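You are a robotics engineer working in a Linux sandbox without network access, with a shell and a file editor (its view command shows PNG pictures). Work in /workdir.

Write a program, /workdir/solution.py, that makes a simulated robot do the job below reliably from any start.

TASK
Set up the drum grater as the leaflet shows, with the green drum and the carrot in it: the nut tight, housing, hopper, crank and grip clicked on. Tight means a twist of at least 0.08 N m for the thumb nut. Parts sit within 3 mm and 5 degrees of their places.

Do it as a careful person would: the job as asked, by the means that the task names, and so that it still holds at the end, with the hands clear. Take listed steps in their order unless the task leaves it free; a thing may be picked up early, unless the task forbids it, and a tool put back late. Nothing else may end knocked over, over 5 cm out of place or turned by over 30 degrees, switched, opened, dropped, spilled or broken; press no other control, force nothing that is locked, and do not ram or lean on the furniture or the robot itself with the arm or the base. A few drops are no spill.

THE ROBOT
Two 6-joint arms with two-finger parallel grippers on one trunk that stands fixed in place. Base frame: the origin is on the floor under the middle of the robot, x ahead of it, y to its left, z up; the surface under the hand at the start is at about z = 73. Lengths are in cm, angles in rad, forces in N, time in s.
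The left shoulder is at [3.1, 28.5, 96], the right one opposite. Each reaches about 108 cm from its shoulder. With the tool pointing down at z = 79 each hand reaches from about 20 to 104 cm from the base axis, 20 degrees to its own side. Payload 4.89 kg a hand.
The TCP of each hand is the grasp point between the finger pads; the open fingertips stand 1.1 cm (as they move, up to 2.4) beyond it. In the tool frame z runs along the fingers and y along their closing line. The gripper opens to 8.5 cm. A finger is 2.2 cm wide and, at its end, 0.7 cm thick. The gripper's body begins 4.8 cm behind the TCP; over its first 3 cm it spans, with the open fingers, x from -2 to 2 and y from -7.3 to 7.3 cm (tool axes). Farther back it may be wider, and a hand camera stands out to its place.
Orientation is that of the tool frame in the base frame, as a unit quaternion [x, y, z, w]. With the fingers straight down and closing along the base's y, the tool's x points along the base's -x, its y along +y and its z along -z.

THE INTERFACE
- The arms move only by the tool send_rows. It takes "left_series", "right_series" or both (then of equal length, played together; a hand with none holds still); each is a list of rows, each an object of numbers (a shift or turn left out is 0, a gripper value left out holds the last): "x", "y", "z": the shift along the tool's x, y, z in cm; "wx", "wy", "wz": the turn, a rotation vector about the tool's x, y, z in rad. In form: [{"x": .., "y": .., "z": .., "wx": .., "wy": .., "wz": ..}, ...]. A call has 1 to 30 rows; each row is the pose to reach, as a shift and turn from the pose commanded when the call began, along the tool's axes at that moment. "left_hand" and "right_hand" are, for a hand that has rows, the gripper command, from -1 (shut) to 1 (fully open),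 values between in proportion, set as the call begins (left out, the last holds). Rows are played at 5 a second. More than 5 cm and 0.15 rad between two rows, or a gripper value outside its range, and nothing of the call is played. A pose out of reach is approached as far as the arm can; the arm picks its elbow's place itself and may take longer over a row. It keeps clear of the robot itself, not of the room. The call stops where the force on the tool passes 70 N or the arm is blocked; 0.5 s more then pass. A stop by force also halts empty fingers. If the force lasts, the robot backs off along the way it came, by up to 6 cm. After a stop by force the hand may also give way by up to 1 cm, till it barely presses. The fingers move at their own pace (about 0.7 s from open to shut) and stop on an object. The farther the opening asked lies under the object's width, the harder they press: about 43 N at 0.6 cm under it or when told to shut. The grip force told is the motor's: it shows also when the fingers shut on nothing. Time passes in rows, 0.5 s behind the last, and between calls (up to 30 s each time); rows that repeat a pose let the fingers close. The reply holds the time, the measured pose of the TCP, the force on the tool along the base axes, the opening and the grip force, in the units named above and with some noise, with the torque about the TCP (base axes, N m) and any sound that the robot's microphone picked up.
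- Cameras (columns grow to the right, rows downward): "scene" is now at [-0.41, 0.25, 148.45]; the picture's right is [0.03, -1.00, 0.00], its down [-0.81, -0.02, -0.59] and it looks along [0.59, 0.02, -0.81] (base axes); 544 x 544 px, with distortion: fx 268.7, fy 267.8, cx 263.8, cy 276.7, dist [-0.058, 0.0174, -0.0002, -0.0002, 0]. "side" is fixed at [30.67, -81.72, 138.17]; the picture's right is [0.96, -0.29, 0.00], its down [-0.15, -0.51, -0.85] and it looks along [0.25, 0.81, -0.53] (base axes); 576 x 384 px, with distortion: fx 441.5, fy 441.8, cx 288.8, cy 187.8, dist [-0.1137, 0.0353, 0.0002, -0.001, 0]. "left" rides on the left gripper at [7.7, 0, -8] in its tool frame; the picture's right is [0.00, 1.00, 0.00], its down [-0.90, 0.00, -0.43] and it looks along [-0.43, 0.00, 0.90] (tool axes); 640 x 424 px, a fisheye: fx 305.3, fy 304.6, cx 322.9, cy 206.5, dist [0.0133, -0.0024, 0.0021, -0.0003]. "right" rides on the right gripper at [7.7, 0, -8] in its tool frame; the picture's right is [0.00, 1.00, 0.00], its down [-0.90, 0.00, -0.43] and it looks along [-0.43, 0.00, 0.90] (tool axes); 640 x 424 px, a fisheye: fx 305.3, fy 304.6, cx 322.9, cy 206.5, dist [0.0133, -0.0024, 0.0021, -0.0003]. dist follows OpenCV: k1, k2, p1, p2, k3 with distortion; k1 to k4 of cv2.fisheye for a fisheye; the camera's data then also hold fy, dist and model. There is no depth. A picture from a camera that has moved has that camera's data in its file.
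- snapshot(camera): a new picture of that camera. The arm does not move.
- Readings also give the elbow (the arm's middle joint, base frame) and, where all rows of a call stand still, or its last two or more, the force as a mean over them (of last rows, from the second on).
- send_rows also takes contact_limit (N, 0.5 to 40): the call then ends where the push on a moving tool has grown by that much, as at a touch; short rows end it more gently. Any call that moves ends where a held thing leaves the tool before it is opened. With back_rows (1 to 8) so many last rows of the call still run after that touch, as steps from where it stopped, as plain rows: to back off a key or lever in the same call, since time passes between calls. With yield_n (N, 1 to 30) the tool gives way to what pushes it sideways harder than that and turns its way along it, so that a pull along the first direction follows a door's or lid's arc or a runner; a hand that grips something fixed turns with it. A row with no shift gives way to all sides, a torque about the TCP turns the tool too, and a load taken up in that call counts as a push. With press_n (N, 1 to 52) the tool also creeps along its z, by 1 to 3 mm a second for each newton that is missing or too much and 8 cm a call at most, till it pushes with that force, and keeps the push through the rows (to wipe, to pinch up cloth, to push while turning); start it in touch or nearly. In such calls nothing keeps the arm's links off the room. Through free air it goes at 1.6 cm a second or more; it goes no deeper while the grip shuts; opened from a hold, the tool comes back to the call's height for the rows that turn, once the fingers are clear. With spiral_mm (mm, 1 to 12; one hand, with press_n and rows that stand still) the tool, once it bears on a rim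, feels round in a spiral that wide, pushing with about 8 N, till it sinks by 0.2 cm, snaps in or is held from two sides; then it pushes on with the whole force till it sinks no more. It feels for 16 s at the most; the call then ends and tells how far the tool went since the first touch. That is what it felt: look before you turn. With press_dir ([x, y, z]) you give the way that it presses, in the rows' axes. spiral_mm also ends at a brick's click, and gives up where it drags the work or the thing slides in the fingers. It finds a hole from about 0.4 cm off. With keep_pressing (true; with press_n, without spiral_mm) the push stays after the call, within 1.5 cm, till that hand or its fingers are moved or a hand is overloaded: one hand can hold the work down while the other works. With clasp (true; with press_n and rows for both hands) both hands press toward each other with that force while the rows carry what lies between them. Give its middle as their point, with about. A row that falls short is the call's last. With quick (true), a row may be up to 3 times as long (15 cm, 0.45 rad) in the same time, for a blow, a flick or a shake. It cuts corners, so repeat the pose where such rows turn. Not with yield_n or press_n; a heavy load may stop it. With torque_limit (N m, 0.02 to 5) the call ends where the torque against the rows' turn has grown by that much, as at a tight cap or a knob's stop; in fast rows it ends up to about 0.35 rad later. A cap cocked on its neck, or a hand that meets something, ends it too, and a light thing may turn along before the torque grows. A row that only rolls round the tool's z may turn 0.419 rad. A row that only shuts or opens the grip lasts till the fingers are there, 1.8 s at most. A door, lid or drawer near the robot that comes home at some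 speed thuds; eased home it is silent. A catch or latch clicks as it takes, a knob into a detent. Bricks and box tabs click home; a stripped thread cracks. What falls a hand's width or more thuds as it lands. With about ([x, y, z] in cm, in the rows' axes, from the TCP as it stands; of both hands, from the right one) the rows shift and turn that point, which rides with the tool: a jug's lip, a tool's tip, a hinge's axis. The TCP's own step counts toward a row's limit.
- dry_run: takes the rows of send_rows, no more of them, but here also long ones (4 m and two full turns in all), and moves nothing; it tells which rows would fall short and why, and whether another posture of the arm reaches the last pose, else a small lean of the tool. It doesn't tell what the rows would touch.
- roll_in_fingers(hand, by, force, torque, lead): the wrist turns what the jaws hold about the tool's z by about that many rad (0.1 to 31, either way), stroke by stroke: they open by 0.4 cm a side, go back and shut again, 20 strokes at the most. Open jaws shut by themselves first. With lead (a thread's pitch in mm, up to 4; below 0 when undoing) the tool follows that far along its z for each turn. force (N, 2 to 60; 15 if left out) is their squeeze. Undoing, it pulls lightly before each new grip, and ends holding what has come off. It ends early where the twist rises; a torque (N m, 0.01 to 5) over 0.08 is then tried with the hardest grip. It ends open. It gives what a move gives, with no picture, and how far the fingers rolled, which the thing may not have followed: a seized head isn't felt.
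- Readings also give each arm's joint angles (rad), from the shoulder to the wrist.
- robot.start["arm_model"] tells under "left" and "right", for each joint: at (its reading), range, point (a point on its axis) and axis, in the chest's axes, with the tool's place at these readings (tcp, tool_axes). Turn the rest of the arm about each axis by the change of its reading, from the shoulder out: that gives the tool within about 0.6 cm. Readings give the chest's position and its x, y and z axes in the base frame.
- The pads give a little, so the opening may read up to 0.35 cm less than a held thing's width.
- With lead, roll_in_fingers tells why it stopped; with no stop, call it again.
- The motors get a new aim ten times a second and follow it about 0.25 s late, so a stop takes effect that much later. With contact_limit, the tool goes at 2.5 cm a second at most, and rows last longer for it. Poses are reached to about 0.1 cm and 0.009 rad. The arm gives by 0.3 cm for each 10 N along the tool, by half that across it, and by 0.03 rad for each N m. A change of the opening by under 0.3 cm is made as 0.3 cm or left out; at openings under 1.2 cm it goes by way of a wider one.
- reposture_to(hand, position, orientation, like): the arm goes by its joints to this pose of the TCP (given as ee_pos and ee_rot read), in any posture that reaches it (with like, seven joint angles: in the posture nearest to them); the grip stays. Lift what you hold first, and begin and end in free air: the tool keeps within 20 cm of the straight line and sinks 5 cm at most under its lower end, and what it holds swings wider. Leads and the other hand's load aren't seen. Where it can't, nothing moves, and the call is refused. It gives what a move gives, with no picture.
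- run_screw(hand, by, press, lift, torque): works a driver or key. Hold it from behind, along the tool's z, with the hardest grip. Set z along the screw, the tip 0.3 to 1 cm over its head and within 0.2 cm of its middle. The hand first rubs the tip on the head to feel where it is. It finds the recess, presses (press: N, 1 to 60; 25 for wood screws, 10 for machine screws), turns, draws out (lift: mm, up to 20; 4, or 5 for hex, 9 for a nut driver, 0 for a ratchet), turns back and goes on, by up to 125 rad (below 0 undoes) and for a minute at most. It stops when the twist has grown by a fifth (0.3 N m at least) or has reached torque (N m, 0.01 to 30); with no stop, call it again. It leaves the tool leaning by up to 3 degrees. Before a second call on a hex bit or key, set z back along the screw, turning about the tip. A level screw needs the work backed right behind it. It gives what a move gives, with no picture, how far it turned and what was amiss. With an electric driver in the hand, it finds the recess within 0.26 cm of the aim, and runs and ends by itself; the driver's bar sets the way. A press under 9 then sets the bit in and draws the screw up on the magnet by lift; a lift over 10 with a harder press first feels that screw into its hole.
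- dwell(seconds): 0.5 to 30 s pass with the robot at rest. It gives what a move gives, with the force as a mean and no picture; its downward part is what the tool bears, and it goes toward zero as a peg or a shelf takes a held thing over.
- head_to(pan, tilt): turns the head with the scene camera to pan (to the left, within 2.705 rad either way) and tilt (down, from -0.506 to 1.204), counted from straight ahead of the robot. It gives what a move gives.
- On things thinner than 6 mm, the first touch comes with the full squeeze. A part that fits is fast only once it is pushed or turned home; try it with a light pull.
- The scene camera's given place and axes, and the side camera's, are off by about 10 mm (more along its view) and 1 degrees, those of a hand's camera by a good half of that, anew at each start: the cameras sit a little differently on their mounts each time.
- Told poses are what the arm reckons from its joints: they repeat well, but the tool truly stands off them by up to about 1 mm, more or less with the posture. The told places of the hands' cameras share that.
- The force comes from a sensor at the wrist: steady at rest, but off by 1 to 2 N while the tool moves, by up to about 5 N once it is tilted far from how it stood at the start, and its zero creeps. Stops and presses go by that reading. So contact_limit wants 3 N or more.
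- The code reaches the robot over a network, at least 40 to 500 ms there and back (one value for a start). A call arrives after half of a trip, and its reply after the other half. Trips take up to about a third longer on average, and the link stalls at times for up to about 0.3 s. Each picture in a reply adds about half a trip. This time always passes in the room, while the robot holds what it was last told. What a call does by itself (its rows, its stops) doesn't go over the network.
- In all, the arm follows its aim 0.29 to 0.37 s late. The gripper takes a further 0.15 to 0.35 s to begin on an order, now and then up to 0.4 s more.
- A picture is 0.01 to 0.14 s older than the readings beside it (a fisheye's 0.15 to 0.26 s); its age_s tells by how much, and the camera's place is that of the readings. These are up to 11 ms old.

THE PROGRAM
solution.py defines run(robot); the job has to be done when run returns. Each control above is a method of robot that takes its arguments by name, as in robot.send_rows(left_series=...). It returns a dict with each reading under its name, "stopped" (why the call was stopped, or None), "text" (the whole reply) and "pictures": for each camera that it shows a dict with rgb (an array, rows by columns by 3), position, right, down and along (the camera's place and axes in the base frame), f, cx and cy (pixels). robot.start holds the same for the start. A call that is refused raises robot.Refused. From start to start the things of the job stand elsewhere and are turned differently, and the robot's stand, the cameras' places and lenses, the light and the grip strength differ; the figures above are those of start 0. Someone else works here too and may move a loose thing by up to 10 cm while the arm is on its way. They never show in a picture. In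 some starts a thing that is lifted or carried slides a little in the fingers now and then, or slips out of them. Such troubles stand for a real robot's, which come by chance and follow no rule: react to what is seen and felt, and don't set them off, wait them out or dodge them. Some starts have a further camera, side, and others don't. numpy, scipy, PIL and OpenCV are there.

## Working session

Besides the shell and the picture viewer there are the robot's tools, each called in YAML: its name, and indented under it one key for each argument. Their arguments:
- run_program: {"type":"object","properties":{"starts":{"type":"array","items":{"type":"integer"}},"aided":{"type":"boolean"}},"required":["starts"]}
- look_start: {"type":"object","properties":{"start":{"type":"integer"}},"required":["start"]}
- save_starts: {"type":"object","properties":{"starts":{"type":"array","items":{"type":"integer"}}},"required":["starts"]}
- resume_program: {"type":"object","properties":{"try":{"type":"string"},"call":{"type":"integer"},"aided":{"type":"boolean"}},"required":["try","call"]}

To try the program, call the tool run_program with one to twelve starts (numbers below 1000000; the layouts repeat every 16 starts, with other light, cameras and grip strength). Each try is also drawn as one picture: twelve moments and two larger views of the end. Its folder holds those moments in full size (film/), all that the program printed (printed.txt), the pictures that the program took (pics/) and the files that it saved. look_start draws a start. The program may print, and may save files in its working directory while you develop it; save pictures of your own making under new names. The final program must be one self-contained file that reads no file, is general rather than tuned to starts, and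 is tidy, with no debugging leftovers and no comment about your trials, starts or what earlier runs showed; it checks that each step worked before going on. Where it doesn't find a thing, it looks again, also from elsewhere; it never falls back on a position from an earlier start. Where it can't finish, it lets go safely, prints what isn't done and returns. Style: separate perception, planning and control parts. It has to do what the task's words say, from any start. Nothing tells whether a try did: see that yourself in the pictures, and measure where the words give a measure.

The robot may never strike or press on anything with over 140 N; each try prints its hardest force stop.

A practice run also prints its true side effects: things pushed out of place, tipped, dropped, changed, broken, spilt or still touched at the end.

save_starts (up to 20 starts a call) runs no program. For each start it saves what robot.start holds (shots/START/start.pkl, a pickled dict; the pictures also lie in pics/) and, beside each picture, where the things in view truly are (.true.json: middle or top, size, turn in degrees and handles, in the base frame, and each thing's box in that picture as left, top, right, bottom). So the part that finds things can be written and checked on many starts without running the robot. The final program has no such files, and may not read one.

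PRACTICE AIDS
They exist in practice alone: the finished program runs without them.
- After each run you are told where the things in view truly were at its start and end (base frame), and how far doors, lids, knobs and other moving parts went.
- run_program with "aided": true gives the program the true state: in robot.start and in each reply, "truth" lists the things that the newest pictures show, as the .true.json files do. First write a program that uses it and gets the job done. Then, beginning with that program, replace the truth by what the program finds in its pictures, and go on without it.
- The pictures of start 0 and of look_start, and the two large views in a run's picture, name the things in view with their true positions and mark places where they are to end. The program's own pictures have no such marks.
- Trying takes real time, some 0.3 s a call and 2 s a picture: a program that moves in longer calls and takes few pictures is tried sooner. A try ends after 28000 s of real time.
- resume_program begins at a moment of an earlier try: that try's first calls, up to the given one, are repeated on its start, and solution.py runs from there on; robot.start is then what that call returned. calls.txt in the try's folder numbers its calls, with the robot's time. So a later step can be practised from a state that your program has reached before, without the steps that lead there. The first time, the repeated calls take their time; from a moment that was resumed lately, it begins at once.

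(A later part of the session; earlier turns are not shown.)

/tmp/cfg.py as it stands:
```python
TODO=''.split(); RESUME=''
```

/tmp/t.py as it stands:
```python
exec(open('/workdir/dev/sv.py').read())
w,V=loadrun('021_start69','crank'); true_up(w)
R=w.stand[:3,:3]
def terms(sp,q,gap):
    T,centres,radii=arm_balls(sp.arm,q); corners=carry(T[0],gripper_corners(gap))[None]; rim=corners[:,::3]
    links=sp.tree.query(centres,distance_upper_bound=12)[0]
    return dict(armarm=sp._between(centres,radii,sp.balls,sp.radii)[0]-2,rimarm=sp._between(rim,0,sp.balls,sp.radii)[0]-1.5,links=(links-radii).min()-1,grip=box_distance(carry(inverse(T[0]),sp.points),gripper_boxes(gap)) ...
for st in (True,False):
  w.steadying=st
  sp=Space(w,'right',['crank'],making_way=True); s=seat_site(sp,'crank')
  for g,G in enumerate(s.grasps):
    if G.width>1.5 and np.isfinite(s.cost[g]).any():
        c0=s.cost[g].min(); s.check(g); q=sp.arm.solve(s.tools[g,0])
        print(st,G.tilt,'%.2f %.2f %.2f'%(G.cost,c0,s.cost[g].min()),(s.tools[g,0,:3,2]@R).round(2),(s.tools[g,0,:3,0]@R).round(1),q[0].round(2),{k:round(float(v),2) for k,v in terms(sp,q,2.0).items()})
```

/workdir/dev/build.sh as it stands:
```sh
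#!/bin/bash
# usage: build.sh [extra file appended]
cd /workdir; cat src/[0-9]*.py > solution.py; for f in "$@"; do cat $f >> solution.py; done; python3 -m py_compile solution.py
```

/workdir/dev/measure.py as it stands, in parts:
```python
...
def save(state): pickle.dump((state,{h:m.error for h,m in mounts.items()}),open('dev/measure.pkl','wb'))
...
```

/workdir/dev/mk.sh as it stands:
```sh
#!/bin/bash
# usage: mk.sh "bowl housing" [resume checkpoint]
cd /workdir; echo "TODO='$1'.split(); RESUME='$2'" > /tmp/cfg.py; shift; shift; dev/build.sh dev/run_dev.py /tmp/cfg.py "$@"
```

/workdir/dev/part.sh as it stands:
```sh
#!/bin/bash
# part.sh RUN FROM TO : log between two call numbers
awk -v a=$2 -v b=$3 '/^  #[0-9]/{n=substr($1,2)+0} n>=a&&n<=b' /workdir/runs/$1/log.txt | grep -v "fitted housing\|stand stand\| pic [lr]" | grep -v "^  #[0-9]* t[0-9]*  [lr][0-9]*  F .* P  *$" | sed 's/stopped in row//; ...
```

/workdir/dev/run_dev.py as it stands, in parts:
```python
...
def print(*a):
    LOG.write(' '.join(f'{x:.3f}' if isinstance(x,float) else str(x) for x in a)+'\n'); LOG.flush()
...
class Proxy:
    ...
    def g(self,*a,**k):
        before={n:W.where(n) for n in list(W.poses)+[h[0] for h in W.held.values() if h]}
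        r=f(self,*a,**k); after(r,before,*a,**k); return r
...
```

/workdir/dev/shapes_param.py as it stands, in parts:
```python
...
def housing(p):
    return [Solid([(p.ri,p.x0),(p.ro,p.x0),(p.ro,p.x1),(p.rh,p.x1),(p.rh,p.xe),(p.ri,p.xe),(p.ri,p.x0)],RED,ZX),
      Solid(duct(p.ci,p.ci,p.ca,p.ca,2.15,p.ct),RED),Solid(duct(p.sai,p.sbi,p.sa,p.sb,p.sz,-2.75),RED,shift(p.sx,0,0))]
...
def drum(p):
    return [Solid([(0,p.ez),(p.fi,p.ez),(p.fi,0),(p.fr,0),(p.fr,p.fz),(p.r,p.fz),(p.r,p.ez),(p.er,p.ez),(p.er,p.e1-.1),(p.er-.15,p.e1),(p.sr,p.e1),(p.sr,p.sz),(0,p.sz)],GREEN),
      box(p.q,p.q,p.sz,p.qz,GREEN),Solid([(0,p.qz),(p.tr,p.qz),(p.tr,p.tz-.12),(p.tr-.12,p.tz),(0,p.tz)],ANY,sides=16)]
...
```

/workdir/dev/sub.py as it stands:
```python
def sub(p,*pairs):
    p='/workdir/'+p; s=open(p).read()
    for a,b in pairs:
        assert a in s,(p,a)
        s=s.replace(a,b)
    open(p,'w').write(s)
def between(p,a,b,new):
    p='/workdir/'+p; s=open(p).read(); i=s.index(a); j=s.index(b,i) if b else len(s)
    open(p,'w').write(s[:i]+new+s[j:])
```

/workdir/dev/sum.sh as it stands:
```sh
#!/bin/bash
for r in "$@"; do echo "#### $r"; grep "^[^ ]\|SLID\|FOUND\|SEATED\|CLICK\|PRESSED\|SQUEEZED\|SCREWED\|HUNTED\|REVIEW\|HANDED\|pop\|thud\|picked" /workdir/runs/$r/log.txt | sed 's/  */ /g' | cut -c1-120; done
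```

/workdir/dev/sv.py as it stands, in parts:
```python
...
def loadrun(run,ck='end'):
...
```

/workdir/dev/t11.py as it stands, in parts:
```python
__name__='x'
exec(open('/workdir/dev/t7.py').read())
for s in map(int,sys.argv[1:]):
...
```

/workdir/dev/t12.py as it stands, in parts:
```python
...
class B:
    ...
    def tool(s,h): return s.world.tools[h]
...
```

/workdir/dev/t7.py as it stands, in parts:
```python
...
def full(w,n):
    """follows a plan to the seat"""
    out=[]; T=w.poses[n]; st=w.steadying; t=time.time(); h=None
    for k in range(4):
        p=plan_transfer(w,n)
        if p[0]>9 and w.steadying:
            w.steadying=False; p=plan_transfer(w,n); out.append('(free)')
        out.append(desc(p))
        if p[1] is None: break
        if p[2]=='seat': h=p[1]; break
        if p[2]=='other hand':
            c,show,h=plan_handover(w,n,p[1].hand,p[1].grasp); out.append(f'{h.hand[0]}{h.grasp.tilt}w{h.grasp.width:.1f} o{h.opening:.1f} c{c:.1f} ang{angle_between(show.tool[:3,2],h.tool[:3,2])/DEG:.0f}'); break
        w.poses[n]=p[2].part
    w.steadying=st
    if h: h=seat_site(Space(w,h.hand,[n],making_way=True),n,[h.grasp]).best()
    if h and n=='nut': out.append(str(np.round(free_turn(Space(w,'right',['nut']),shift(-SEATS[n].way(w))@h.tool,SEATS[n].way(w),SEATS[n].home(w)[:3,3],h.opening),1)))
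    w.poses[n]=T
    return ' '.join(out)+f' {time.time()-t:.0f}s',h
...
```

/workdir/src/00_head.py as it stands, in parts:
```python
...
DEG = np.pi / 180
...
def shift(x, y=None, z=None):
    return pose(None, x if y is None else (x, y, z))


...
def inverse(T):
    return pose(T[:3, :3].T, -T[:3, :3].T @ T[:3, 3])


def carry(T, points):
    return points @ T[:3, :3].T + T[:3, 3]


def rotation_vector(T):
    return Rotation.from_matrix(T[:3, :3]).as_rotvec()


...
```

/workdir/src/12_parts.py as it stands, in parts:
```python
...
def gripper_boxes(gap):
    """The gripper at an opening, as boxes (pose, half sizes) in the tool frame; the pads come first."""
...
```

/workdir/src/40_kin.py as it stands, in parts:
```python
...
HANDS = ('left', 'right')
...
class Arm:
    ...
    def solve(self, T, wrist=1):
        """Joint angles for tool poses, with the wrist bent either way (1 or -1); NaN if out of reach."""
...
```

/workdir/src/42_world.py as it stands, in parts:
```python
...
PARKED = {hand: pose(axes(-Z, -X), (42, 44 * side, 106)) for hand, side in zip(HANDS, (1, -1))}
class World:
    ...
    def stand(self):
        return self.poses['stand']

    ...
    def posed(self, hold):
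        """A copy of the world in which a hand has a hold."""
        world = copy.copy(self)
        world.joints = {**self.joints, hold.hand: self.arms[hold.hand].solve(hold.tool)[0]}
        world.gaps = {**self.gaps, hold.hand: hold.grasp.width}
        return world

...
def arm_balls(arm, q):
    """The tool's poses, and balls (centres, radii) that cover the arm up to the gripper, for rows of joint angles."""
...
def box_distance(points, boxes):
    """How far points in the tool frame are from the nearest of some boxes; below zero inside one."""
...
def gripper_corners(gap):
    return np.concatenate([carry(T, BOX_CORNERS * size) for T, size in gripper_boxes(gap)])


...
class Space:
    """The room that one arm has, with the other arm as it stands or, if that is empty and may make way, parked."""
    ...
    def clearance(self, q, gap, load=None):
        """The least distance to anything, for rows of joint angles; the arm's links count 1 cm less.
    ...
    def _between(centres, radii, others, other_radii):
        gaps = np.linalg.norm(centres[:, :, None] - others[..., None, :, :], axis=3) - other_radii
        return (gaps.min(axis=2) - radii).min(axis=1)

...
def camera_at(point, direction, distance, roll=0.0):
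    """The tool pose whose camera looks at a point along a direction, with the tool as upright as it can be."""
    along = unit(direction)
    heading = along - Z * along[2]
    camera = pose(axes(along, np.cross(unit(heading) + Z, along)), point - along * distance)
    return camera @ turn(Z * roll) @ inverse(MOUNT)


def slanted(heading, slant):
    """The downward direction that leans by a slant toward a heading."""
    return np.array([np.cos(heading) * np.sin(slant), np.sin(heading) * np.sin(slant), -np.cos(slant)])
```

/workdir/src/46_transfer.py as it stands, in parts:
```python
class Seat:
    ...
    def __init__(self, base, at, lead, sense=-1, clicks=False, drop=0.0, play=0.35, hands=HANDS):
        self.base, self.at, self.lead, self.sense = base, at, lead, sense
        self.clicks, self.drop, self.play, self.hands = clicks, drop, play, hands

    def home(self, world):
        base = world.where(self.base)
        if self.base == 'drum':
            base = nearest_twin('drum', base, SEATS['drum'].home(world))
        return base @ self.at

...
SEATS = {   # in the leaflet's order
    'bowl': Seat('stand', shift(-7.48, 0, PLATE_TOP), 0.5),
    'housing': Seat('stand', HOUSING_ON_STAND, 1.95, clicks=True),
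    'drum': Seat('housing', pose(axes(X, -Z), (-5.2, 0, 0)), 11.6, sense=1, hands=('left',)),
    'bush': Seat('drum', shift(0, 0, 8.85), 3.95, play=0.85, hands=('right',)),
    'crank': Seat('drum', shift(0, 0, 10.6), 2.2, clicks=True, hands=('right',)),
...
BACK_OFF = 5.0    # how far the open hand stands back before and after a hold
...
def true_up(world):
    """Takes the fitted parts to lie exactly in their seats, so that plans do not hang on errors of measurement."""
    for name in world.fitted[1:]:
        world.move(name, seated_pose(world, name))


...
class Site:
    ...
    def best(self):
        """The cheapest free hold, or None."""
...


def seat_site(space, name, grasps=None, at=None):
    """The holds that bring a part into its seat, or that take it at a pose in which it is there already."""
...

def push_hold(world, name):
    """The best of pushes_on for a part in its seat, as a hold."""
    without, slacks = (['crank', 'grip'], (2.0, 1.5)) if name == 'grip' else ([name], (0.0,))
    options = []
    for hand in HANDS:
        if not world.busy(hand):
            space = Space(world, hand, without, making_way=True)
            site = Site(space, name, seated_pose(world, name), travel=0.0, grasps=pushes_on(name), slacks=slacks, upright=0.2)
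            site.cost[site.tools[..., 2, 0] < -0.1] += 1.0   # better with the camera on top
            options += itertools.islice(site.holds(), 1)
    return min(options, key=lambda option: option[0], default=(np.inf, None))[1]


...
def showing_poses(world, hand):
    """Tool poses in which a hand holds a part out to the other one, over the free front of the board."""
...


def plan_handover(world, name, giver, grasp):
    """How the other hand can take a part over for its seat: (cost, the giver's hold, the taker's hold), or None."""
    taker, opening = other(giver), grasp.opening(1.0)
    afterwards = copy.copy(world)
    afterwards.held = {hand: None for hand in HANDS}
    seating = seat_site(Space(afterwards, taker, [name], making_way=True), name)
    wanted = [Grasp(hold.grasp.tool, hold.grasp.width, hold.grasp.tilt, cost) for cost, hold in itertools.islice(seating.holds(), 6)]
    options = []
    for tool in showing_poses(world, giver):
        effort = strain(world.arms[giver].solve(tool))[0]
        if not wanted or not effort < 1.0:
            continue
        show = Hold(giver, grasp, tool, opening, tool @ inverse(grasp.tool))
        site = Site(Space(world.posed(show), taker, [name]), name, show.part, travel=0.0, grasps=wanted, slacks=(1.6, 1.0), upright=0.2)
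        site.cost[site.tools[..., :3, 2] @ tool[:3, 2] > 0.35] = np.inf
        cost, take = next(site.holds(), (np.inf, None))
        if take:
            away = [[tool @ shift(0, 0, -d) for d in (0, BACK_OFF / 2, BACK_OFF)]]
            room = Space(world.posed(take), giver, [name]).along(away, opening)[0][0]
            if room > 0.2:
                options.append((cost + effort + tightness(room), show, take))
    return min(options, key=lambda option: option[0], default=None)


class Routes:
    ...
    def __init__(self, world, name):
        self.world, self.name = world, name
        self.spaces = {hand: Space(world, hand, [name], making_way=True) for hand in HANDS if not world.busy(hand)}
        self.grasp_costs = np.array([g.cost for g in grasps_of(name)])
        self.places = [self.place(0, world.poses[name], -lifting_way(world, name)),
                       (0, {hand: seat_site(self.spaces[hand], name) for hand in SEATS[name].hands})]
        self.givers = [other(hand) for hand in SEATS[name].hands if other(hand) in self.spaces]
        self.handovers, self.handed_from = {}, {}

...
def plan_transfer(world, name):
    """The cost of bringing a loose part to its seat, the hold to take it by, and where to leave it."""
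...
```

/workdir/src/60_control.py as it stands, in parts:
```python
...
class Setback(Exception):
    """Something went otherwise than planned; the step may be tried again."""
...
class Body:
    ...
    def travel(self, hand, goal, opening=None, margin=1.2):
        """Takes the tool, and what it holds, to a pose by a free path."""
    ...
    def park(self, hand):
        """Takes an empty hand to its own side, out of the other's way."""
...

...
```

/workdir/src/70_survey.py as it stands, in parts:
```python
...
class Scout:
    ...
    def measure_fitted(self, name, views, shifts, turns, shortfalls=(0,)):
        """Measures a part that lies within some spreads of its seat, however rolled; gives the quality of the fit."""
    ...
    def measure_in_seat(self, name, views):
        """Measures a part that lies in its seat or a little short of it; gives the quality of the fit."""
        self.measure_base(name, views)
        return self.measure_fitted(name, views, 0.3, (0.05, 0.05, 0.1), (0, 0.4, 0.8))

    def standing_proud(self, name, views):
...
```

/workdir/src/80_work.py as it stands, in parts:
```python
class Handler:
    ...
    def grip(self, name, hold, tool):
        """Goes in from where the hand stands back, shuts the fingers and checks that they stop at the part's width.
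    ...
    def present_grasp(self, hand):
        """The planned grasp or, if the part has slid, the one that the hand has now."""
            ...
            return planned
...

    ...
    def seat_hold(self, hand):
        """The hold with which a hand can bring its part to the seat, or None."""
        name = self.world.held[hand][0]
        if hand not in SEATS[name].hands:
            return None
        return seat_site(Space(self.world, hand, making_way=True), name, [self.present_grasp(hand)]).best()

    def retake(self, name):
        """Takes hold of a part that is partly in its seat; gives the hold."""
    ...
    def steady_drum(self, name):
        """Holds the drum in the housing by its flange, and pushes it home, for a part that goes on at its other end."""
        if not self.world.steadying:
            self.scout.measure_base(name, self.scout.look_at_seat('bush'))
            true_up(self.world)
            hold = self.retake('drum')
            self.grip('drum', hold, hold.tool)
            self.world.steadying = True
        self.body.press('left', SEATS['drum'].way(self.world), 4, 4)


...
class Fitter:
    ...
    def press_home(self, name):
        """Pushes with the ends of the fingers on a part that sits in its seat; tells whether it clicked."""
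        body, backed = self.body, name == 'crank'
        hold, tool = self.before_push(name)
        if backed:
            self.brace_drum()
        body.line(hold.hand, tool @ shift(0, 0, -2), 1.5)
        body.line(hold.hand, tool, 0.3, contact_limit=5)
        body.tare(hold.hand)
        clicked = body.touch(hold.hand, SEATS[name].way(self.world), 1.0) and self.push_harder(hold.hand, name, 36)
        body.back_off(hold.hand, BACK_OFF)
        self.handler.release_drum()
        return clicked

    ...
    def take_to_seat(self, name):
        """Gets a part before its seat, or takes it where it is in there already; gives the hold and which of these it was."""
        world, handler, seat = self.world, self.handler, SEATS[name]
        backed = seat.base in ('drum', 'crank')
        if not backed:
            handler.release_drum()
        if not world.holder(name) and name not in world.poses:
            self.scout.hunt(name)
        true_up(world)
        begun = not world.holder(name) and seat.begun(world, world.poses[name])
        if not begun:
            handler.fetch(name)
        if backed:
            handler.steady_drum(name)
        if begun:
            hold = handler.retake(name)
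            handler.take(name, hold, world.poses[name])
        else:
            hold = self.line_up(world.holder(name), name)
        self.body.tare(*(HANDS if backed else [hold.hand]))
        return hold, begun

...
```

```bash
cd /workdir && OPENBLAS_NUM_THREADS=1 python3 /tmp/t.py | cut -c1-220 | grep "^True [0-9][0-9] " | head -40;  cat > /tmp/t2.py <<'E'
exec(open('/workdir/dev/sv.py').read())
w,V=loadrun('021_start69','end'); true_up(w)
print(w.held,w.steadying,w.balked,{n:carry(inverse(w.stand),T[:3,3]).round(1).tolist() for n,T in w.poses.items()})
print(rotation_vector(inverse(SEATS['drum'].home(w))@w.poses['drum'])/DEG)
E
OPENBLAS_NUM_THREADS=1 python3 /tmp/t2.py
```

```text
True 90 0.00 0.22 inf [-0.    0.01 -1.  ] [-1. -0. -0.] [0.35 0.98 0.78 1.77 1.57 1.13] {'armarm': 3.36, 'rimarm': -0.23, 'links': 2.59, 'grip': -0.51}
True 90 0.00 0.11 inf [-0.    0.01 -1.  ] [1. 0. 0.] [ 0.35  0.98  0.78  1.77  1.57 -2.01] {'armarm': 3.36, 'rimarm': 2.95, 'links': 2.59, 'grip': -0.29}
True 90 0.35 0.25 inf [-0.    0.01 -1.  ] [-1. -0. -0.] [0.34 0.99 0.76 1.76 1.57 1.12] {'armarm': 3.94, 'rimarm': -0.02, 'links': 2.99, 'grip': 0.19}
True 90 0.35 0.14 0.47 [-0.    0.01 -1.  ] [1. 0. 0.] [ 0.34  0.99  0.76  1.76  1.57 -2.02] {'armarm': 3.94, 'rimarm': 3.59, 'links': 2.99, 'grip': 0.38}
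True 90 0.35 0.20 inf [-0.    0.01 -1.  ] [-1. -0. -0.] [0.35 0.97 0.79 1.77 1.57 1.14] {'armarm': 2.78, 'rimarm': -0.35, 'links': 2.24, 'grip': -0.7}
True 90 0.35 0.08 inf [-0.    0.01 -1.  ] [1. 0. 0.] [ 0.35  0.97  0.79  1.77  1.57 -2.  ] {'armarm': 2.78, 'rimarm': 2.31, 'links': 2.24, 'grip': -0.34}
True 90 0.31 0.23 inf [-0.    0.01 -1.  ] [-1. -0. -0.] [0.35 0.98 0.77 1.76 1.57 1.13] {'armarm': 3.41, 'rimarm': -0.29, 'links': 2.78, 'grip': -0.51}
True 90 0.31 0.12 inf [-0.    0.01 -1.  ] [1. 0. 0.] [ 0.35  0.98  0.77  1.76  1.57 -2.01] {'armarm': 3.41, 'rimarm': 2.95, 'links': 2.78, 'grip': -0.29}
True 90 0.66 0.26 inf [-0.    0.01 -1.  ] [-1. -0. -0.] [0.34 0.99 0.76 1.76 1.57 1.12] {'armarm': 3.99, 'rimarm': -0.08, 'links': 3.16, 'grip': 0.19}
True 90 0.66 0.14 0.48 [-0.    0.01 -1.  ] [1. 0. 0.] [ 0.34  0.99  0.76  1.76  1.57 -2.02] {'armarm': 3.99, 'rimarm': 3.6, 'links': 3.16, 'grip': 0.38}
True 90 0.66 0.20 inf [-0.    0.01 -1.  ] [-1. -0. -0.] [0.35 0.97 0.79 1.77 1.57 1.14] {'armarm': 2.84, 'rimarm': -0.41, 'links': 2.44, 'grip': -0.87}
True 90 0.66 0.09 inf [-0.    0.01 -1.  ] [1. 0. 0.] [ 0.35  0.97  0.79  1.77  1.57 -2.  ] {'armarm': 2.84, 'rimarm': 2.32, 'links': 2.44, 'grip': -0.34}
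True 75 0.00 0.86 inf [-0.26  0.01 -0.97] [-1.  -0.   0.3] [0.27 1.06 0.61 1.55 1.34 1.04] {'armarm': 6.57, 'rimarm': 0.95, 'links': 4.83, 'grip': -0.25}
True 75 0.00 0.75 inf [-0.26  0.01 -0.97] [ 1.   0.  -0.3] [ 0.27  1.06  0.61  1.55  1.34 -2.1 ] {'armarm': 6.57, 'rimarm': 5.91, 'links': 4.83, 'grip': -0.25}
True 75 0.35 0.96 1.39 [-0.26  0.01 -0.97] [-1.  -0.   0.3] [0.27 1.07 0.6  1.54 1.34 1.04] {'armarm': 7.15, 'rimarm': 1.39, 'links': 5.27, 'grip': 0.32}
True 75 0.35 0.85 1.28 [-0.26  0.01 -0.97] [ 1.   0.  -0.3] [ 0.27  1.07  0.6   1.54  1.34 -2.1 ] {'armarm': 7.15, 'rimarm': 6.55, 'links': 5.27, 'grip': 0.32}
True 75 0.35 0.77 inf [-0.26  0.01 -0.97] [-1.  -0.   0.3] [0.28 1.05 0.63 1.56 1.34 1.05] {'armarm': 5.99, 'rimarm': 0.56, 'links': 4.42, 'grip': -0.34}
True 75 0.35 0.66 inf [-0.26  0.01 -0.97] [ 1.   0.  -0.3] [ 0.28  1.05  0.63  1.56  1.34 -2.09] {'armarm': 5.99, 'rimarm': 5.28, 'links': 4.42, 'grip': -0.34}
True 75 0.31 0.89 inf [-0.26  0.01 -0.97] [-1.  -0.   0.3] [0.27 1.06 0.61 1.55 1.34 1.04] {'armarm': 6.65, 'rimarm': 1.01, 'links': 5.0, 'grip': -0.25}
True 75 0.31 0.78 inf [-0.26  0.01 -0.97] [ 1.   0.  -0.3] [ 0.27  1.06  0.61  1.55  1.34 -2.1 ] {'armarm': 6.65, 'rimarm': 5.98, 'links': 5.0, 'grip': -0.25}
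True 75 0.66 0.99 1.35 [-0.26  0.01 -0.97] [-1.  -0.   0.3] [0.27 1.07 0.59 1.54 1.34 1.04] {'armarm': 7.23, 'rimarm': 1.45, 'links': 5.44, 'grip': 0.36}
True 75 0.66 0.88 1.25 [-0.26  0.01 -0.97] [ 1.   0.  -0.3] [ 0.27  1.07  0.59  1.54  1.34 -2.11] {'armarm': 7.23, 'rimarm': 6.61, 'links': 5.44, 'grip': 0.36}
True 75 0.66 0.80 inf [-0.26  0.01 -0.97] [-1.  -0.   0.3] [0.28 1.05 0.62 1.55 1.34 1.05] {'armarm': 6.08, 'rimarm': 0.62, 'links': 4.6, 'grip': -0.34}
True 75 0.66 0.69 inf [-0.26  0.01 -0.97] [ 1.   0.  -0.3] [ 0.28  1.05  0.62  1.55  1.34 -2.09] {'armarm': 6.08, 'rimarm': 5.35, 'links': 4.6, 'grip': -0.34}
True 60 0.00 2.74 inf [-0.5   0.01 -0.87] [-0.9 -0.   0.5] [0.21 1.21 0.35 1.26 1.13 0.93] {'armarm': 9.68, 'rimarm': 3.73, 'links': inf, 'grip': -0.25}
True 60 0.00 2.65 inf [-0.5   0.01 -0.87] [ 0.9  0.  -0.5] [ 0.21  1.21  0.35  1.26  1.13 -2.21] {'armarm': 9.68, 'rimarm': 8.91, 'links': inf, 'grip': -0.25}
True 60 0.35 2.83 inf [-0.5   0.01 -0.87] [-0.9 -0.   0.5] [0.21 1.22 0.32 1.24 1.13 0.92] {'armarm': 10.23, 'rimarm': 4.17, 'links': inf, 'grip': 0.27}
True 60 0.35 2.74 inf [-0.5   0.01 -0.87] [ 0.9  0.  -0.5] [ 0.21  1.22  0.32  1.24  1.13 -2.22] {'armarm': 10.23, 'rimarm': 9.54, 'links': inf, 'grip': 0.27}
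True 60 0.35 2.66 inf [-0.5   0.01 -0.87] [-0.9 -0.   0.5] [0.22 1.19 0.37 1.27 1.13 0.93] {'armarm': 9.14, 'rimarm': 3.33, 'links': 6.8, 'grip': -0.34}
True 60 0.35 2.57 inf [-0.5   0.01 -0.87] [ 0.9  0.  -0.5] [ 0.22  1.19  0.37  1.27  1.13 -2.21] {'armarm': 9.14, 'rimarm': 8.22, 'links': 6.8, 'grip': -0.34}
True 60 0.31 2.78 inf [-0.5   0.01 -0.87] [-0.9 -0.   0.5] [0.21 1.21 0.34 1.25 1.13 0.93] {'armarm': 9.79, 'rimarm': 3.86, 'links': inf, 'grip': -0.1}
True 60 0.31 2.69 inf [-0.5   0.01 -0.87] [ 0.9  0.  -0.5] [ 0.21  1.21  0.34  1.25  1.13 -2.21] {'armarm': 9.79, 'rimarm': 8.89, 'links': inf, 'grip': -0.1}
True 60 0.66 2.87 inf [-0.5   0.01 -0.87] [-0.9 -0.   0.5] [0.21 1.23 0.31 1.23 1.13 0.92] {'armarm': 10.34, 'rimarm': 4.29, 'links': inf, 'grip': 0.36}
True 60 0.66 2.78 inf [-0.5   0.01 -0.87] [ 0.9  0.  -0.5] [ 0.21  1.23  0.31  1.23  1.13 -2.22] {'armarm': 10.34, 'rimarm': 9.57, 'links': inf, 'grip': 0.36}
True 60 0.66 2.69 inf [-0.5   0.01 -0.87] [-0.9 -0.   0.5] [0.22 1.19 0.36 1.26 1.13 0.93] {'armarm': 9.25, 'rimarm': 3.47, 'links': inf, 'grip': -0.34}
True 60 0.66 2.60 inf [-0.5   0.01 -0.87] [ 0.9  0.  -0.5] [ 0.22  1.19  0.36  1.26  1.13 -2.21] {'armarm': 9.25, 'rimarm': 8.21, 'links': inf, 'grip': -0.34}
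{'right': None, 'left': None} False [] {'stand': [-0.0, -0.0, 0.0], 'pot': [47.6, 29.1, -1.3], 'leaflet': [-27.3, 20.5, -1.2], 'drum rack:drum': [-38.0, -6.5, 0.0], 'spare drum': [-38.0, -16.0, 4.0], 'drum rack:spare drum': [-38.0, -16.0, 0.0], 'hopper': [26.8, 2.0, -0.1], 'pusher': [-26.9, 0.1, 0.2], 'carrot': [-40.6, 0.9, 0.1], 'crank rack:crank': [23.0, -4.6, -0.0], 'nut': [17.2, -8.9, 1.4], 'grip': [13.7, 0.5, 1.0], 'bowl': [-7.5, 0.0, 1.6], 'housing': [-0.5, 0.0, 12.2], 'drum': [-5.7, 0.0, 12.2], 'bush': [3.2, 0.0, 12.2], 'crank': [-21.5, -9.3, 7.5]}
[0.   0.   1.15]
```

```bash
cd /workdir && cat > /tmp/t2.py <<'E'
exec(open('/workdir/dev/sv.py').read())
w,V=loadrun('021_start69','end'); true_up(w); R=w.stand[:3,:3]
T=w.poses['crank']
p=plan_transfer(w,'crank'); print(p[0],p[1].grasp.tilt,p[2]); g=p[1].grasp
w.poses.pop('crank'); w.held['right']=('crank',inverse(g.tool))
for rt in (showing_poses(w,'right')[0],PARKED['right'],camera_at(carry(w.stand,np.array([4,0,12.])),slanted(2.0,55*DEG),17)):
  w.joints['right']=w.arms['right'].solve(rt)[0]; w.tools['right']=rt; w.steadying=False
  h=seat_site(Space(w,'left',['drum'],making_way=True),'drum',at=w.poses['drum']).best()
  print((h.tool[:3,2]@R).round(2),(h.tool[:3,0]@R).round(2),carry(inverse(w.stand),h.tool[:3,3]))
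  w2=w.posed(h); w2.steadying=True
  s=seat_site(Space(w2,'right',making_way=True),'crank',[g]); print(s.cost,s.best(),s.cost)
for k in sorted(V):
    if 215<k<260: print(k,carry(inverse(w.stand),V[k].tool[:3,3]).round(1),(V[k].tool[:3,2]@R).round(2),(V[k].tool[:3,0]@R).round(2))
E
OPENBLAS_NUM_THREADS=1 python3 /tmp/t2.py; awk '/#216 /,/#229 /' runs/021_start69/log.txt | cut -c1-200
```

```text
1.1345744708847463 90 seat
[ 0.   -0.48 -0.88] [-1.  0. -0.] [-5.88   0.3   12.744]
[[inf]] None [[inf]]
[ 0.   -0.48 -0.88] [-1.  0. -0.] [-5.88   0.3   12.744]
[[inf]] None [[inf]]
[ 0.   -0.48 -0.88] [-1.  0. -0.] [-5.88   0.3   12.744]
[[inf]] None [[inf]]
217 [ -0.7 -17.2  26.7] [-0.53  0.53 -0.67] [ 0.66 -0.24 -0.71]
218 [ -7.5 -12.8  27.5] [ 0.67 -0.24 -0.7 ] [ 0.52 -0.52  0.67]
221 [ 5.5 -9.  22.9] [-0.08  0.49 -0.87] [ 0.15 -0.85 -0.5 ]
223 [12.5 -3.2 22.8] [-0.47  0.17 -0.87] [ 0.82 -0.29 -0.5 ]
235 [-11.5 -10.7  26.4] [ 0.6  -0.22 -0.77] [-0.73  0.27 -0.63]
236 [ -4.  -14.1  24.1] [-0.06  0.16 -0.98] [ 0.7  -0.7  -0.16]
239 [ 5.5 -9.  22.8] [-0.09  0.49 -0.87] [ 0.15 -0.86 -0.49]
241 [12.4 -3.2 22.8] [-0.47  0.17 -0.87] [ 0.81 -0.3  -0.5 ]
253 [-11.3 -10.5  26.3] [ 0.6  -0.21 -0.77] [-0.73  0.26 -0.63]
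254 [ -4.  -14.2  23.9] [-0.06  0.17 -0.98] [ 0.7  -0.7  -0.16]
257 [-20.5  -8.3  14. ] [ 0.  0. -1.] [-0.71 -0.71 -0.  ]
  #216 t524  l5  F [ 0.5 -1.6  1.3] M [0.23 0.15 0.15] gap 1.990 P    
  #217 pic right
  #218 pic left
 fit_slid 2 views unslid 0.47 slid 0.50 by [-0.04  0.07  0.01] [ 0. -0. -2.] gap 1.960
 held crank im63 q 0.47 moved [-0.04 -0.    0.01] [ 0.2 -0.  -0. ] at [ -0.79 -16.36  24.4 ]
 HANDED OVER by left True
  #219 t531  l18  F [ 0.2  0.1 -0.6] M [ 0.01  0.02 -0.01] gap 1.990 P    
  #220 t534  r9  F [0.6 0.3 0.2] M [-0.04  0.05  0.04] gap 1.960 P    
  #221 pic right
  #222 t537  r10  F [-0.  -0.1 -0.2] M [ 0.04  0.   -0.03] gap 1.960 P    
  #223 pic right
 stand stand im65 q 0.63 moved [-0.01 -0.   -0.01] [-0. -0.  0.] at [-0.01  0.01 -0.03]
 fitted housing im65 q 0.60 moved [-0.01  0.01  0.02] [-0.  0. -0.] at [-0.5   0.03 12.19]
 fitted drum im65 q 0.35 moved [ 0.01 -0.   -0.03] [ 0.2 -0.   0.1] at [-5.69  0.01 12.16]
  #224 t542  l16 left_hand=0.73 F [ 0.4 -1.4 -0.2] M [ 0.16  0.05 -0.06] gap 7.350 P [-5.92  2.55 17.01]   
  #225 t544  l2  F [ 0.3 -1.3 -0.2] M [ 0.15  0.02 -0.05] gap 7.350 P    
  #226 t546  l10 contact_limit=8 F [ 0.6 -1.6 -0.2] M [ 0.18  0.06 -0.07] gap 7.350 P [-5.92  0.33 12.72]   
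  #227 t550  l10 yield_n=2 left_hand=-1.0 F [ 0.1 -1.3  0.1] M [ 0.16  0.04 -0.05] gap 5.670 P [-5.92  0.35 12.72]   
  #228 t552  l4 press_n=4 press_dir=[-1. -0. -0.] F [-4.9 -2.3  0. ] M [ 0.19 -0.09 -0.2 ] gap 5.670 P [-5.89  0.35 12.73] LF [-4.9 -2.3  0. ] [ 0.19 -0.09 -0.2 ] LP [-5.89  0.35 12.73]  
crank: the crank cannot reach its seat as it is held
  #229 t554  l2 left_hand=0.76 F [ 0.6 -1.6 -0.5] M [ 0.17  0.06 -0.09] gap 7.560 P [-5.89  0.35 12.72]   
```

```bash
cd /workdir && cat >> /tmp/t2.py <<'E'
def terms(sp,q,gap):
    T,centres,radii=arm_balls(sp.arm,q); corners=carry(T[0],gripper_corners(gap))[None]; rim=corners[:,::3]
    links=sp.tree.query(centres,distance_upper_bound=12)[0]
    return dict(armarm=sp._between(centres,radii,sp.balls,sp.radii)[0]-2,rimarm=sp._between(rim,0,sp.balls,sp.radii)[0]-1.5,links=(links-radii).min()-1,grip=box_distance(carry(inverse(T[0]),sp.points),gripper_boxes(gap)).min())
sp=Space(w2,'right',making_way=True); s=seat_site(sp,'crank',[g]); G=s.tools[0,0]; print(s.cost,(G[:3,0]@R).round(2))
for T,gap in [(shift(-s.way*d)@G,2.0) for d in (0,2,4.2)]+[(G@shift(0,0,-d),2.5) for d in (0,2.5,5)]:
    q=sp.arm.solve(T); print(q.round(2),sp.clearance(q,gap),{k:round(float(v),2) for k,v in terms(sp,q,gap).items()})
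E
OPENBLAS_NUM_THREADS=1 python3 /tmp/t2.py | tail -7
```

```text
[[0.228]] [-1.  0. -0.]
[[0.34 0.98 0.78 1.78 1.56 1.12]] [-0.06] {'armarm': 4.11, 'rimarm': -0.06, 'links': 2.98, 'grip': 0.32}
[[0.32 1.   0.74 1.76 1.56 1.1 ]] [0.676] {'armarm': 5.86, 'rimarm': 1.02, 'links': 4.31, 'grip': 0.68}
[[0.29 1.03 0.69 1.73 1.56 1.08]] [1.726] {'armarm': 7.84, 'rimarm': 2.62, 'links': 6.01, 'grip': 1.73}
[[0.34 0.98 0.78 1.78 1.56 1.12]] [-0.06] {'armarm': 4.11, 'rimarm': -0.06, 'links': 2.98, 'grip': 0.32}
[[0.34 0.97 0.74 1.72 1.56 1.12]] [-0.194] {'armarm': 4.81, 'rimarm': -0.19, 'links': 4.77, 'grip': 0.35}
[[0.34 0.95 0.7  1.67 1.56 1.12]] [0.754] {'armarm': 5.59, 'rimarm': 0.75, 'links': 6.09, 'grip': 2.12}
```

```bash
cd /workdir && for p in bowl housing drum bush crank nut grip hopper carrot pusher; do echo -n "$p: "; grep -h "^ seated $p" runs/01[4-9]*/log.txt runs/02*/log.txt | awk '{printf "%s ",$5}'; echo; done; for p in bowl housing drum bush crank nut grip hopper carrot pusher; do echo -n "held $p: "; grep -h "^ held $p" runs/02*/log.txt | awk '{print $5}' | sort -n | head -8 | tr '\n' ' '; echo; done;  for p in bowl housing drum bush crank nut grip hopper carrot pusher; do echo -n "ex/conf $p: "; grep -h "^ examine $p" runs/01[4-9]*/log.txt runs/02*/log.txt | awk '{print $5}' | sort -n | head -5 | tr '\n' ' '; echo -n " / ";  grep -h "^ confirm $p" runs/01[4-9]*/log.txt runs/02*/log.txt | awk '{print $5}' | sort -n | head -5 | tr '\n' ' '; echo; done; python3 -c "
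from PIL import Image
Image.open('runs/021_start69/ov0.png').crop((0,720,1920,1200)).save('/tmp/a.png')"
```

```text
bowl: 0.71 0.81 0.78 0.81 0.80 0.75 0.78 0.79 0.82 0.71 0.71 0.77 0.84 0.77 
housing: 0.67 0.74 0.75 0.71 0.71 0.73 0.71 0.74 0.77 0.71 0.75 0.72 0.73 0.67 0.66 
drum: 0.39 0.41 0.46 0.36 0.40 0.46 0.38 0.38 0.37 0.36 0.40 0.45 0.35 0.37 0.29 0.42 
bush: 0.79 0.86 0.82 0.84 0.83 0.81 0.25 0.29 0.37 0.81 0.76 0.77 
crank: 0.59 0.65 0.66 0.64 0.64 0.64 0.70 0.66 0.65 0.50 
nut: 0.79 0.85 0.78 0.77 0.81 0.81 0.84 0.78 0.79 
grip: 0.14 0.13 0.83 0.79 0.81 0.83 0.80 0.74 
hopper: 0.86 0.84 0.81 0.82 0.81 
carrot: 0.03 0.63 0.56 0.85 0.53 
pusher: 0.75 0.72 0.57 
held bowl: 0.54 0.57 0.59 0.59 0.70 0.72 0.73 0.75 
held housing: 0.44 0.48 0.49 0.50 0.51 0.54 0.56 0.56 
held drum: 0.55 0.60 0.64 0.65 0.66 0.66 0.67 0.68 
held bush: 0.52 0.53 0.55 0.56 0.56 0.61 0.64 0.65 
held crank: 0.46 0.46 0.47 0.49 0.49 0.50 0.51 0.52 
held nut: 0.58 0.60 0.63 0.72 0.73 0.79 0.80 0.80 
held grip: 0.72 0.75 0.75 0.76 0.77 0.79 0.82 0.83 
held hopper: 0.70 0.79 0.80 0.82 0.83 0.84 0.84 0.84 
held carrot: 0.42 0.57 0.60 0.65 0.66 0.69 0.71 0.71 
held pusher: 0.44 0.47 0.56 0.58 0.61 0.70 0.70 0.72 
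ex/conf bowl: 0.71 0.72 0.79 0.79 0.79  / 0.66 0.70 0.70 0.71 0.73 
ex/conf housing: 0.62 0.63 0.67 0.67 0.69  / 0.50 0.60 0.66 0.66 0.68 
ex/conf drum: 0.66 0.67 0.68 0.69 0.69  / 0.67 0.69 0.70 0.70 0.70 
ex/conf bush: 0.73 0.76 0.78 0.78 0.80  / 0.70 0.71 0.71 0.73 0.73 
ex/conf crank: 0.46 0.46 0.46 0.47 0.47  / 0.34 0.39 0.41 0.42 0.43 
ex/conf nut: 0.67 0.69 0.70 0.75 0.78  / 0.50 0.64 0.70 0.71 0.76 
ex/conf grip: 0.75 0.76 0.79 0.81 0.83  / 0.74 0.76 0.78 0.82 0.82 
ex/conf hopper: 0.70 0.74 0.75 0.75 0.77  / 0.70 0.76 0.78 0.79 0.80 
ex/conf carrot: 0.50 0.62 0.71 0.72 0.85  / 0.59 0.67 0.70 0.73 0.75 
ex/conf pusher: 0.60 0.61 0.66 0.70 0.71  / 0.54 0.65 0.68 0.69 0.72 
```

View /tmp/a.png

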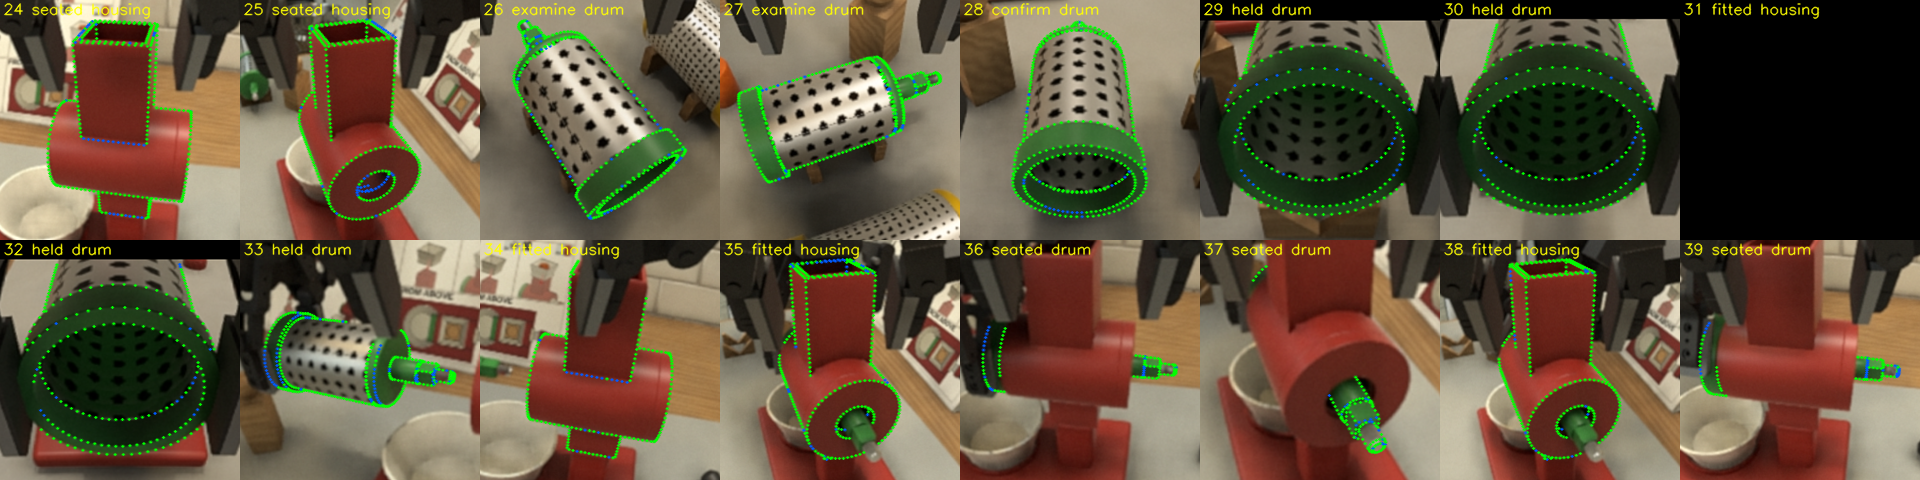

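```bash
cd /workdir && cat > /tmp/e.py <<'E'
exec(open('/workdir/dev/sub.py').read())
sub('src/46_transfer.py',
("        self.clicks, self.drop, self.play, self.hands = clicks, drop, play, hands\n",
 "        self.clicks, self.drop, self.play, self.hands = clicks, drop, play, hands\n        self.backed = base in ('drum', 'crank')   # the left hand has to steady the drum for it\n"),
("def push_hold(world, name):",
'''def steadying_hold(world):
    """The left hand's hold on the drum in the housing."""
    world = copy.copy(world)
    world.held, world.joints = dict.fromkeys(HANDS), {hand: world.arms[hand].solve(PARKED[hand])[0] for hand in HANDS}
    return seat_site(Space(world, 'left', ['drum']), 'drum', at=SEATS['drum'].home(world)).best()


def seat_space(world, hand, name):
    """The room that a hand has at a part's seat, where the other one has made way or steadies the drum."""
    hold = SEATS[name].backed and not world.steadying and steadying_hold(world)
    if hold:
        world = world.posed(hold)
        world.steadying = True
    return Space(world, hand, [name], making_way=True)


def push_hold(world, name):'''),
("""    afterwards.held = {hand: None for hand in HANDS}
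    seating = seat_site(Space(afterwards, taker, [name], making_way=True), name)""",
"""    afterwards.held, afterwards.steadying = dict.fromkeys(HANDS), False
    seating = seat_site(seat_space(afterwards, taker, name), name)"""),
("{hand: seat_site(self.spaces[hand], name) for hand in SEATS[name].hands}","{hand: seat_site(seat_space(world, hand, name), name) for hand in SEATS[name].hands}"))
sub('src/80_work.py',
("seat_site(Space(self.world, hand, making_way=True), name, [self.present_grasp(hand)])","seat_site(seat_space(self.world, hand, name), name, [self.present_grasp(hand)])"),
("""            hold = self.retake('drum')
            self.grip('drum', hold, hold.tool)
""","""            hold = steadying_hold(self.world)
            if not hold:
                raise Setback('there is no way to steady the drum')
            self.body.park('right')
            self.body.travel('left', hold.tool @ shift(0, 0, -BACK_OFF), hold.opening)
            self.grip('drum', hold, hold.tool)
"""),
("""        backed = seat.base in ('drum', 'crank')
        if not backed:""","""        if not seat.backed:"""),
("        if backed:\n            handler.steady_drum","        if seat.backed:\n            handler.steady_drum"),
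("HANDS if backed else [hold.hand]","HANDS if seat.backed else [hold.hand]"))
sub('src/70_survey.py',
("""        return self.measure_fitted(name, views, 0.3, (0.05, 0.05, 0.1), (0, 0.4, 0.8))
""","""        fit = self.measure_fitted(name, views, 0.3, (0.05, 0.05, 0.1), (0, 0.4, 0.8))
        return 1.5 * fit if name == 'drum' else fit   # the housing hides most of the drum
"""))
sub('dev/t7.py',("seat_site(Space(w,h.hand,[n],making_way=True),n,[h.grasp])","seat_site(seat_space(w,h.hand,n),n,[h.grasp])"))
E
python3 /tmp/e.py; cat > /tmp/t.py <<'E'
exec(open('/workdir/dev/t7.py').read().split("if __name__")[0])
w,V=loadrun('021_start69','crank'); true_up(w); R=w.stand[:3,:3]
t=time.time(); h=steadying_hold(w); print(time.time()-t,(h.tool[:3,2]@R).round(2),(h.tool[:3,0]@R).round(2),h.opening)
for n in list(SEATS)[4:]:
    w.steadying=False
    for hh in HANDS: w.joints[hh]=w.arms[hh].solve(PARKED[hh])[0]; w.tools[hh]=PARKED[hh]
    print(n,full(w,n)[0]); w.poses[n]=SEATS[n].home(w); w.fitted.append(n)
    if n in('crank','grip','hopper'):
        p=push_hold(w,n); print('   push',p and (p.hand,p.grasp.tilt,(p.tool[:3,2]@R).round(2)))
E
OPENBLAS_NUM_THREADS=1 python3 /tmp/t.py
```

```text
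1.9931371212005615 [-0. -0. -1.] [-1. -0. -0.] 7.359999999999999
crank c12.5 r0w2.0>down(up[0. 0. 1.]) c8.0 l0w1.0>other hand r90w2.0 o3.6 c1.2 ang90 18s
   push ('right', 45, array([-0.71,  0.51, -0.49]))
nut c11.2 l135w2.8>other hand r60w2.8 o4.4 c5.6 ang111 [-1.1  0.2] 17s
grip c6.0 r105w2.1>down(up[1. 0. 0.]) c1.5 r60w2.1>seat 7s
   push ('right', 0, array([ 0.  ,  0.87, -0.49]))
hopper c0.5 r30w5.8>seat 0s
   push ('left', 0, array([-0., -0., -1.]))
carrot c1.7 l0w2.9>seat 7s
pusher c0.6 l0w3.2>seat 1s
```

```bash
cd /workdir && export OPENBLAS_NUM_THREADS=1; (python3 dev/t7.py 5 13 > /tmp/o1 2>&1 &) ; python3 dev/t7.py 11 12 > /tmp/o2 2>&1; sleep 15; cat /tmp/o1 /tmp/o2
```

```text
5 bowl c0.3 l0w0.4>seat 0s | housing c6.6 r30w3.7>other hand l60w4.0 o5.6 c0.8 ang116 3s | drum c0.7 l0w5.8>seat 2s | bush c2.9 r45w3.2>seat 1s | crank (free) c12.4 r0w2.0>down(up[0. 0. 1.]) c8.1 l0w1.0>other hand r90w2.0 o3.6 c1.3 ang90 14s | nut c6.3 r45w2.8>seat [-0.5  0.8] 3s | grip c6.0 r105w2.1>down(up[1. 0. 0.]) c1.6 r60w2.1>seat 5s | hopper c0.5 r30w5.8>seat 0s | carrot c1.7 l0w2.9>seat 6s | pusher c0.5 l0w3.2>seat 1s
13 bowl c0.3 l0w0.4>seat 0s | housing c5.5 l90w3.7>other hand r0w4.0 o5.6 c0.4 ang90 1s | drum c0.8 l0w5.8>seat 1s | bush c1.6 r0w3.2>seat 3s | crank c1.4 r15w2.0>seat 0s | nut c1.5 r0w2.8>seat [-2.3  3.3] 1s | grip c1.3 r60w2.1>seat 1s | hopper c0.7 r0w5.8>seat 1s | carrot c6.8 l90w2.9>other hand r0w2.9 o4.5 c2.2 ang90 9s | pusher c5.9 l90w3.2>other hand r0w3.2 o4.8 c0.8 ang90 4s
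11 bowl c0.3 l0w0.4>seat 0s | housing c6.1 r30w3.7>other hand l60w4.0 o5.6 c0.7 ang116 3s | drum c0.8 l0w5.8>seat 2s | bush c1.9 r0w3.2>seat 3s | crank c1.4 r30w2.0>seat 1s | nut c1.7 r0w2.8>seat [-2.1  3.5] 1s | grip c1.2 r60w2.1>seat 1s | hopper c0.3 r0w5.8>seat 0s | carrot c10.2 r75w2.9>down(up[1. 0. 0.]) c3.6 r30w2.9>seat 12s | pusher c0.8 l15w3.2>seat 2s
12 bowl c0.3 l0w0.4>seat 0s | housing c5.1 r105w4.0>other hand l0w4.0 o5.6 c0.9 ang105 1s | drum c0.8 l0w5.8>seat 1s | bush c1.8 r0w3.2>seat 3s | crank c1.4 r30w2.0>seat 0s | nut c1.5 r0w2.8>seat [-2.1  3.5] 1s | grip c2.2 r60w2.1>seat 1s | hopper c0.1 l0w5.8>seat 0s | carrot c1.6 l0w2.9>seat 5s | pusher c4.9 l90w3.2>other hand r0w3.2 o4.8 c0.8 ang90 3s
```

```bash
cd /workdir && dev/mk.sh ""
```

```text
(no output)
```

run_program:
  starts: [85,29]

```text
start 85: the program ran to its end; ended at 1995 s after 925 calls; force stops 0; side effects: none; picture: runs/022_start85/film.png
truly, at the start (base frame, cm): catch bowl middle [58.3, 2.3, 76.2], turned -72.0 degrees; green grating drum middle [49.7, 20.9, 78.2], turned 163.0 degrees; white bush middle [87.8, -23.9, 75.0], turned -22.0 degrees; carrot piece middle [48.6, 32.4, 76.0], turned -82.0 degrees; wooden pusher middle [57.7, 22.2, 78.4], turned 170.0 degrees; grater housing middle [91.8, 7.4, 76.8], turned 91.0 degrees; grater crank middle [91.9, -18.5, 76.4], turned -45.0 degrees; thumb nut middle [82.6, -15.2, 75.1], turned 166.0 degrees; black crank grip middle [87.2, -4.4, 75.3], turned -104.0 degrees; grater hopper middle [97.0, -14.4, 76.0], turned 144.0 degrees; grater stand middle [73.5, 6.3, 78.6], turned -45.0 degrees; yellow grating drum middle [43.0, 14.2, 78.2], turned -145.0 degrees; grey parts board middle [69.9, 3.5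, 74.9], turned -45.0 degrees; grater leaflet middle [79.1, 43.3, 86.3], turned -49.0 degrees
truly, at the end (base frame, cm): catch bowl middle [72.0, 8.2, 77.8], turned 163.0 degrees; green grating drum middle [78.3, 3.0, 86.3], turned 52.0 degrees; white bush middle [80.9, 0.8, 86.3], turned 50.0 degrees; carrot piece middle [77.4, 3.9, 90.7], turned -141.0 degrees; wooden pusher middle [77.3, 3.7, 96.7], turned 141.0 degrees; grater housing middle [77.6, 3.5, 88.0], turned -39.0 degrees; grater crank middle [82.8, -0.5, 83.2], turned 51.0 degrees; thumb nut middle [83.3, -1.0, 86.3], turned 51.0 degrees; black crank grip middle [83.8, -1.1, 79.9], turned -129.0 degrees; grater hopper middle [77.4, 3.7, 95.3], turned -130.0 degrees; yellow grating drum middle [43.0, 14.1, 78.2], turned -140.0 degrees; grater leaflet middle [79.1, 43.3, 86.3], turned -49.0 degrees
real 3843 cpu 138

start 29: the program ran to its end; ended at 1038 s after 486 calls; force stops 0; side effects: none; picture: runs/022_start29/film.png
truly, at the start (base frame, cm): catch bowl middle [56.6, 11.8, 76.2], turned -5.0 degrees; green grating drum middle [69.9, 24.6, 78.2], turned 104.0 degrees; white bush middle [74.7, -43.5, 75.0], turned -18.0 degrees; carrot piece middle [94.3, 31.3, 74.4], turned 84.0 degrees; wooden pusher middle [96.9, 6.2, 76.4], turned 108.0 degrees; grater housing middle [81.3, 14.1, 77.0], turned 96.0 degrees; grater crank middle [71.9, -33.1, 76.4], turned -90.0 degrees; thumb nut middle [54.0, 1.2, 75.1], turned 73.0 degrees; black crank grip middle [76.5, -25.9, 75.3], turned 156.0 degrees; grater hopper middle [87.5, -7.4, 76.0], turned -109.0 degrees; yellow grating drum middle [60.4, 24.6, 78.2], turned 166.0 degrees; grey parts board middle [71.9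, -2.0, 74.9], turned -90.0 degrees; grater stand middle [76.4, -2.5, 78.6], turned -90.0 degrees
truly, at the end (base frame, cm): catch bowl middle [76.4, 0.4, 77.8], turned -36.0 degrees; green grating drum middle [76.4, -7.8, 86.3], turned 0.0 degrees; white bush middle [76.4, -11.1, 86.3], turned 105.0 degrees; carrot piece middle [76.7, -6.6, 90.7], turned -144.0 degrees; wooden pusher middle [76.4, -6.6, 96.7], turned 90.0 degrees; grater housing middle [76.4, -6.9, 88.0], turned -90.0 degrees; grater crank middle [76.4, -13.4, 83.2], turned 1.0 degrees; thumb nut middle [76.4, -14.1, 86.3], turned 0.0 degrees; black crank grip middle [76.5, -14.5, 79.9], turned -1.0 degrees; grater hopper middle [76.4, -6.6, 95.3], turned -90.0 degrees; yellow grating drum middle [60.4, 24.6, 78.2], turned 172.0 degrees; dish brush middle [15.0, -69.8, 93.0], turned 180.0 degrees
real 1808 cpu 107
```

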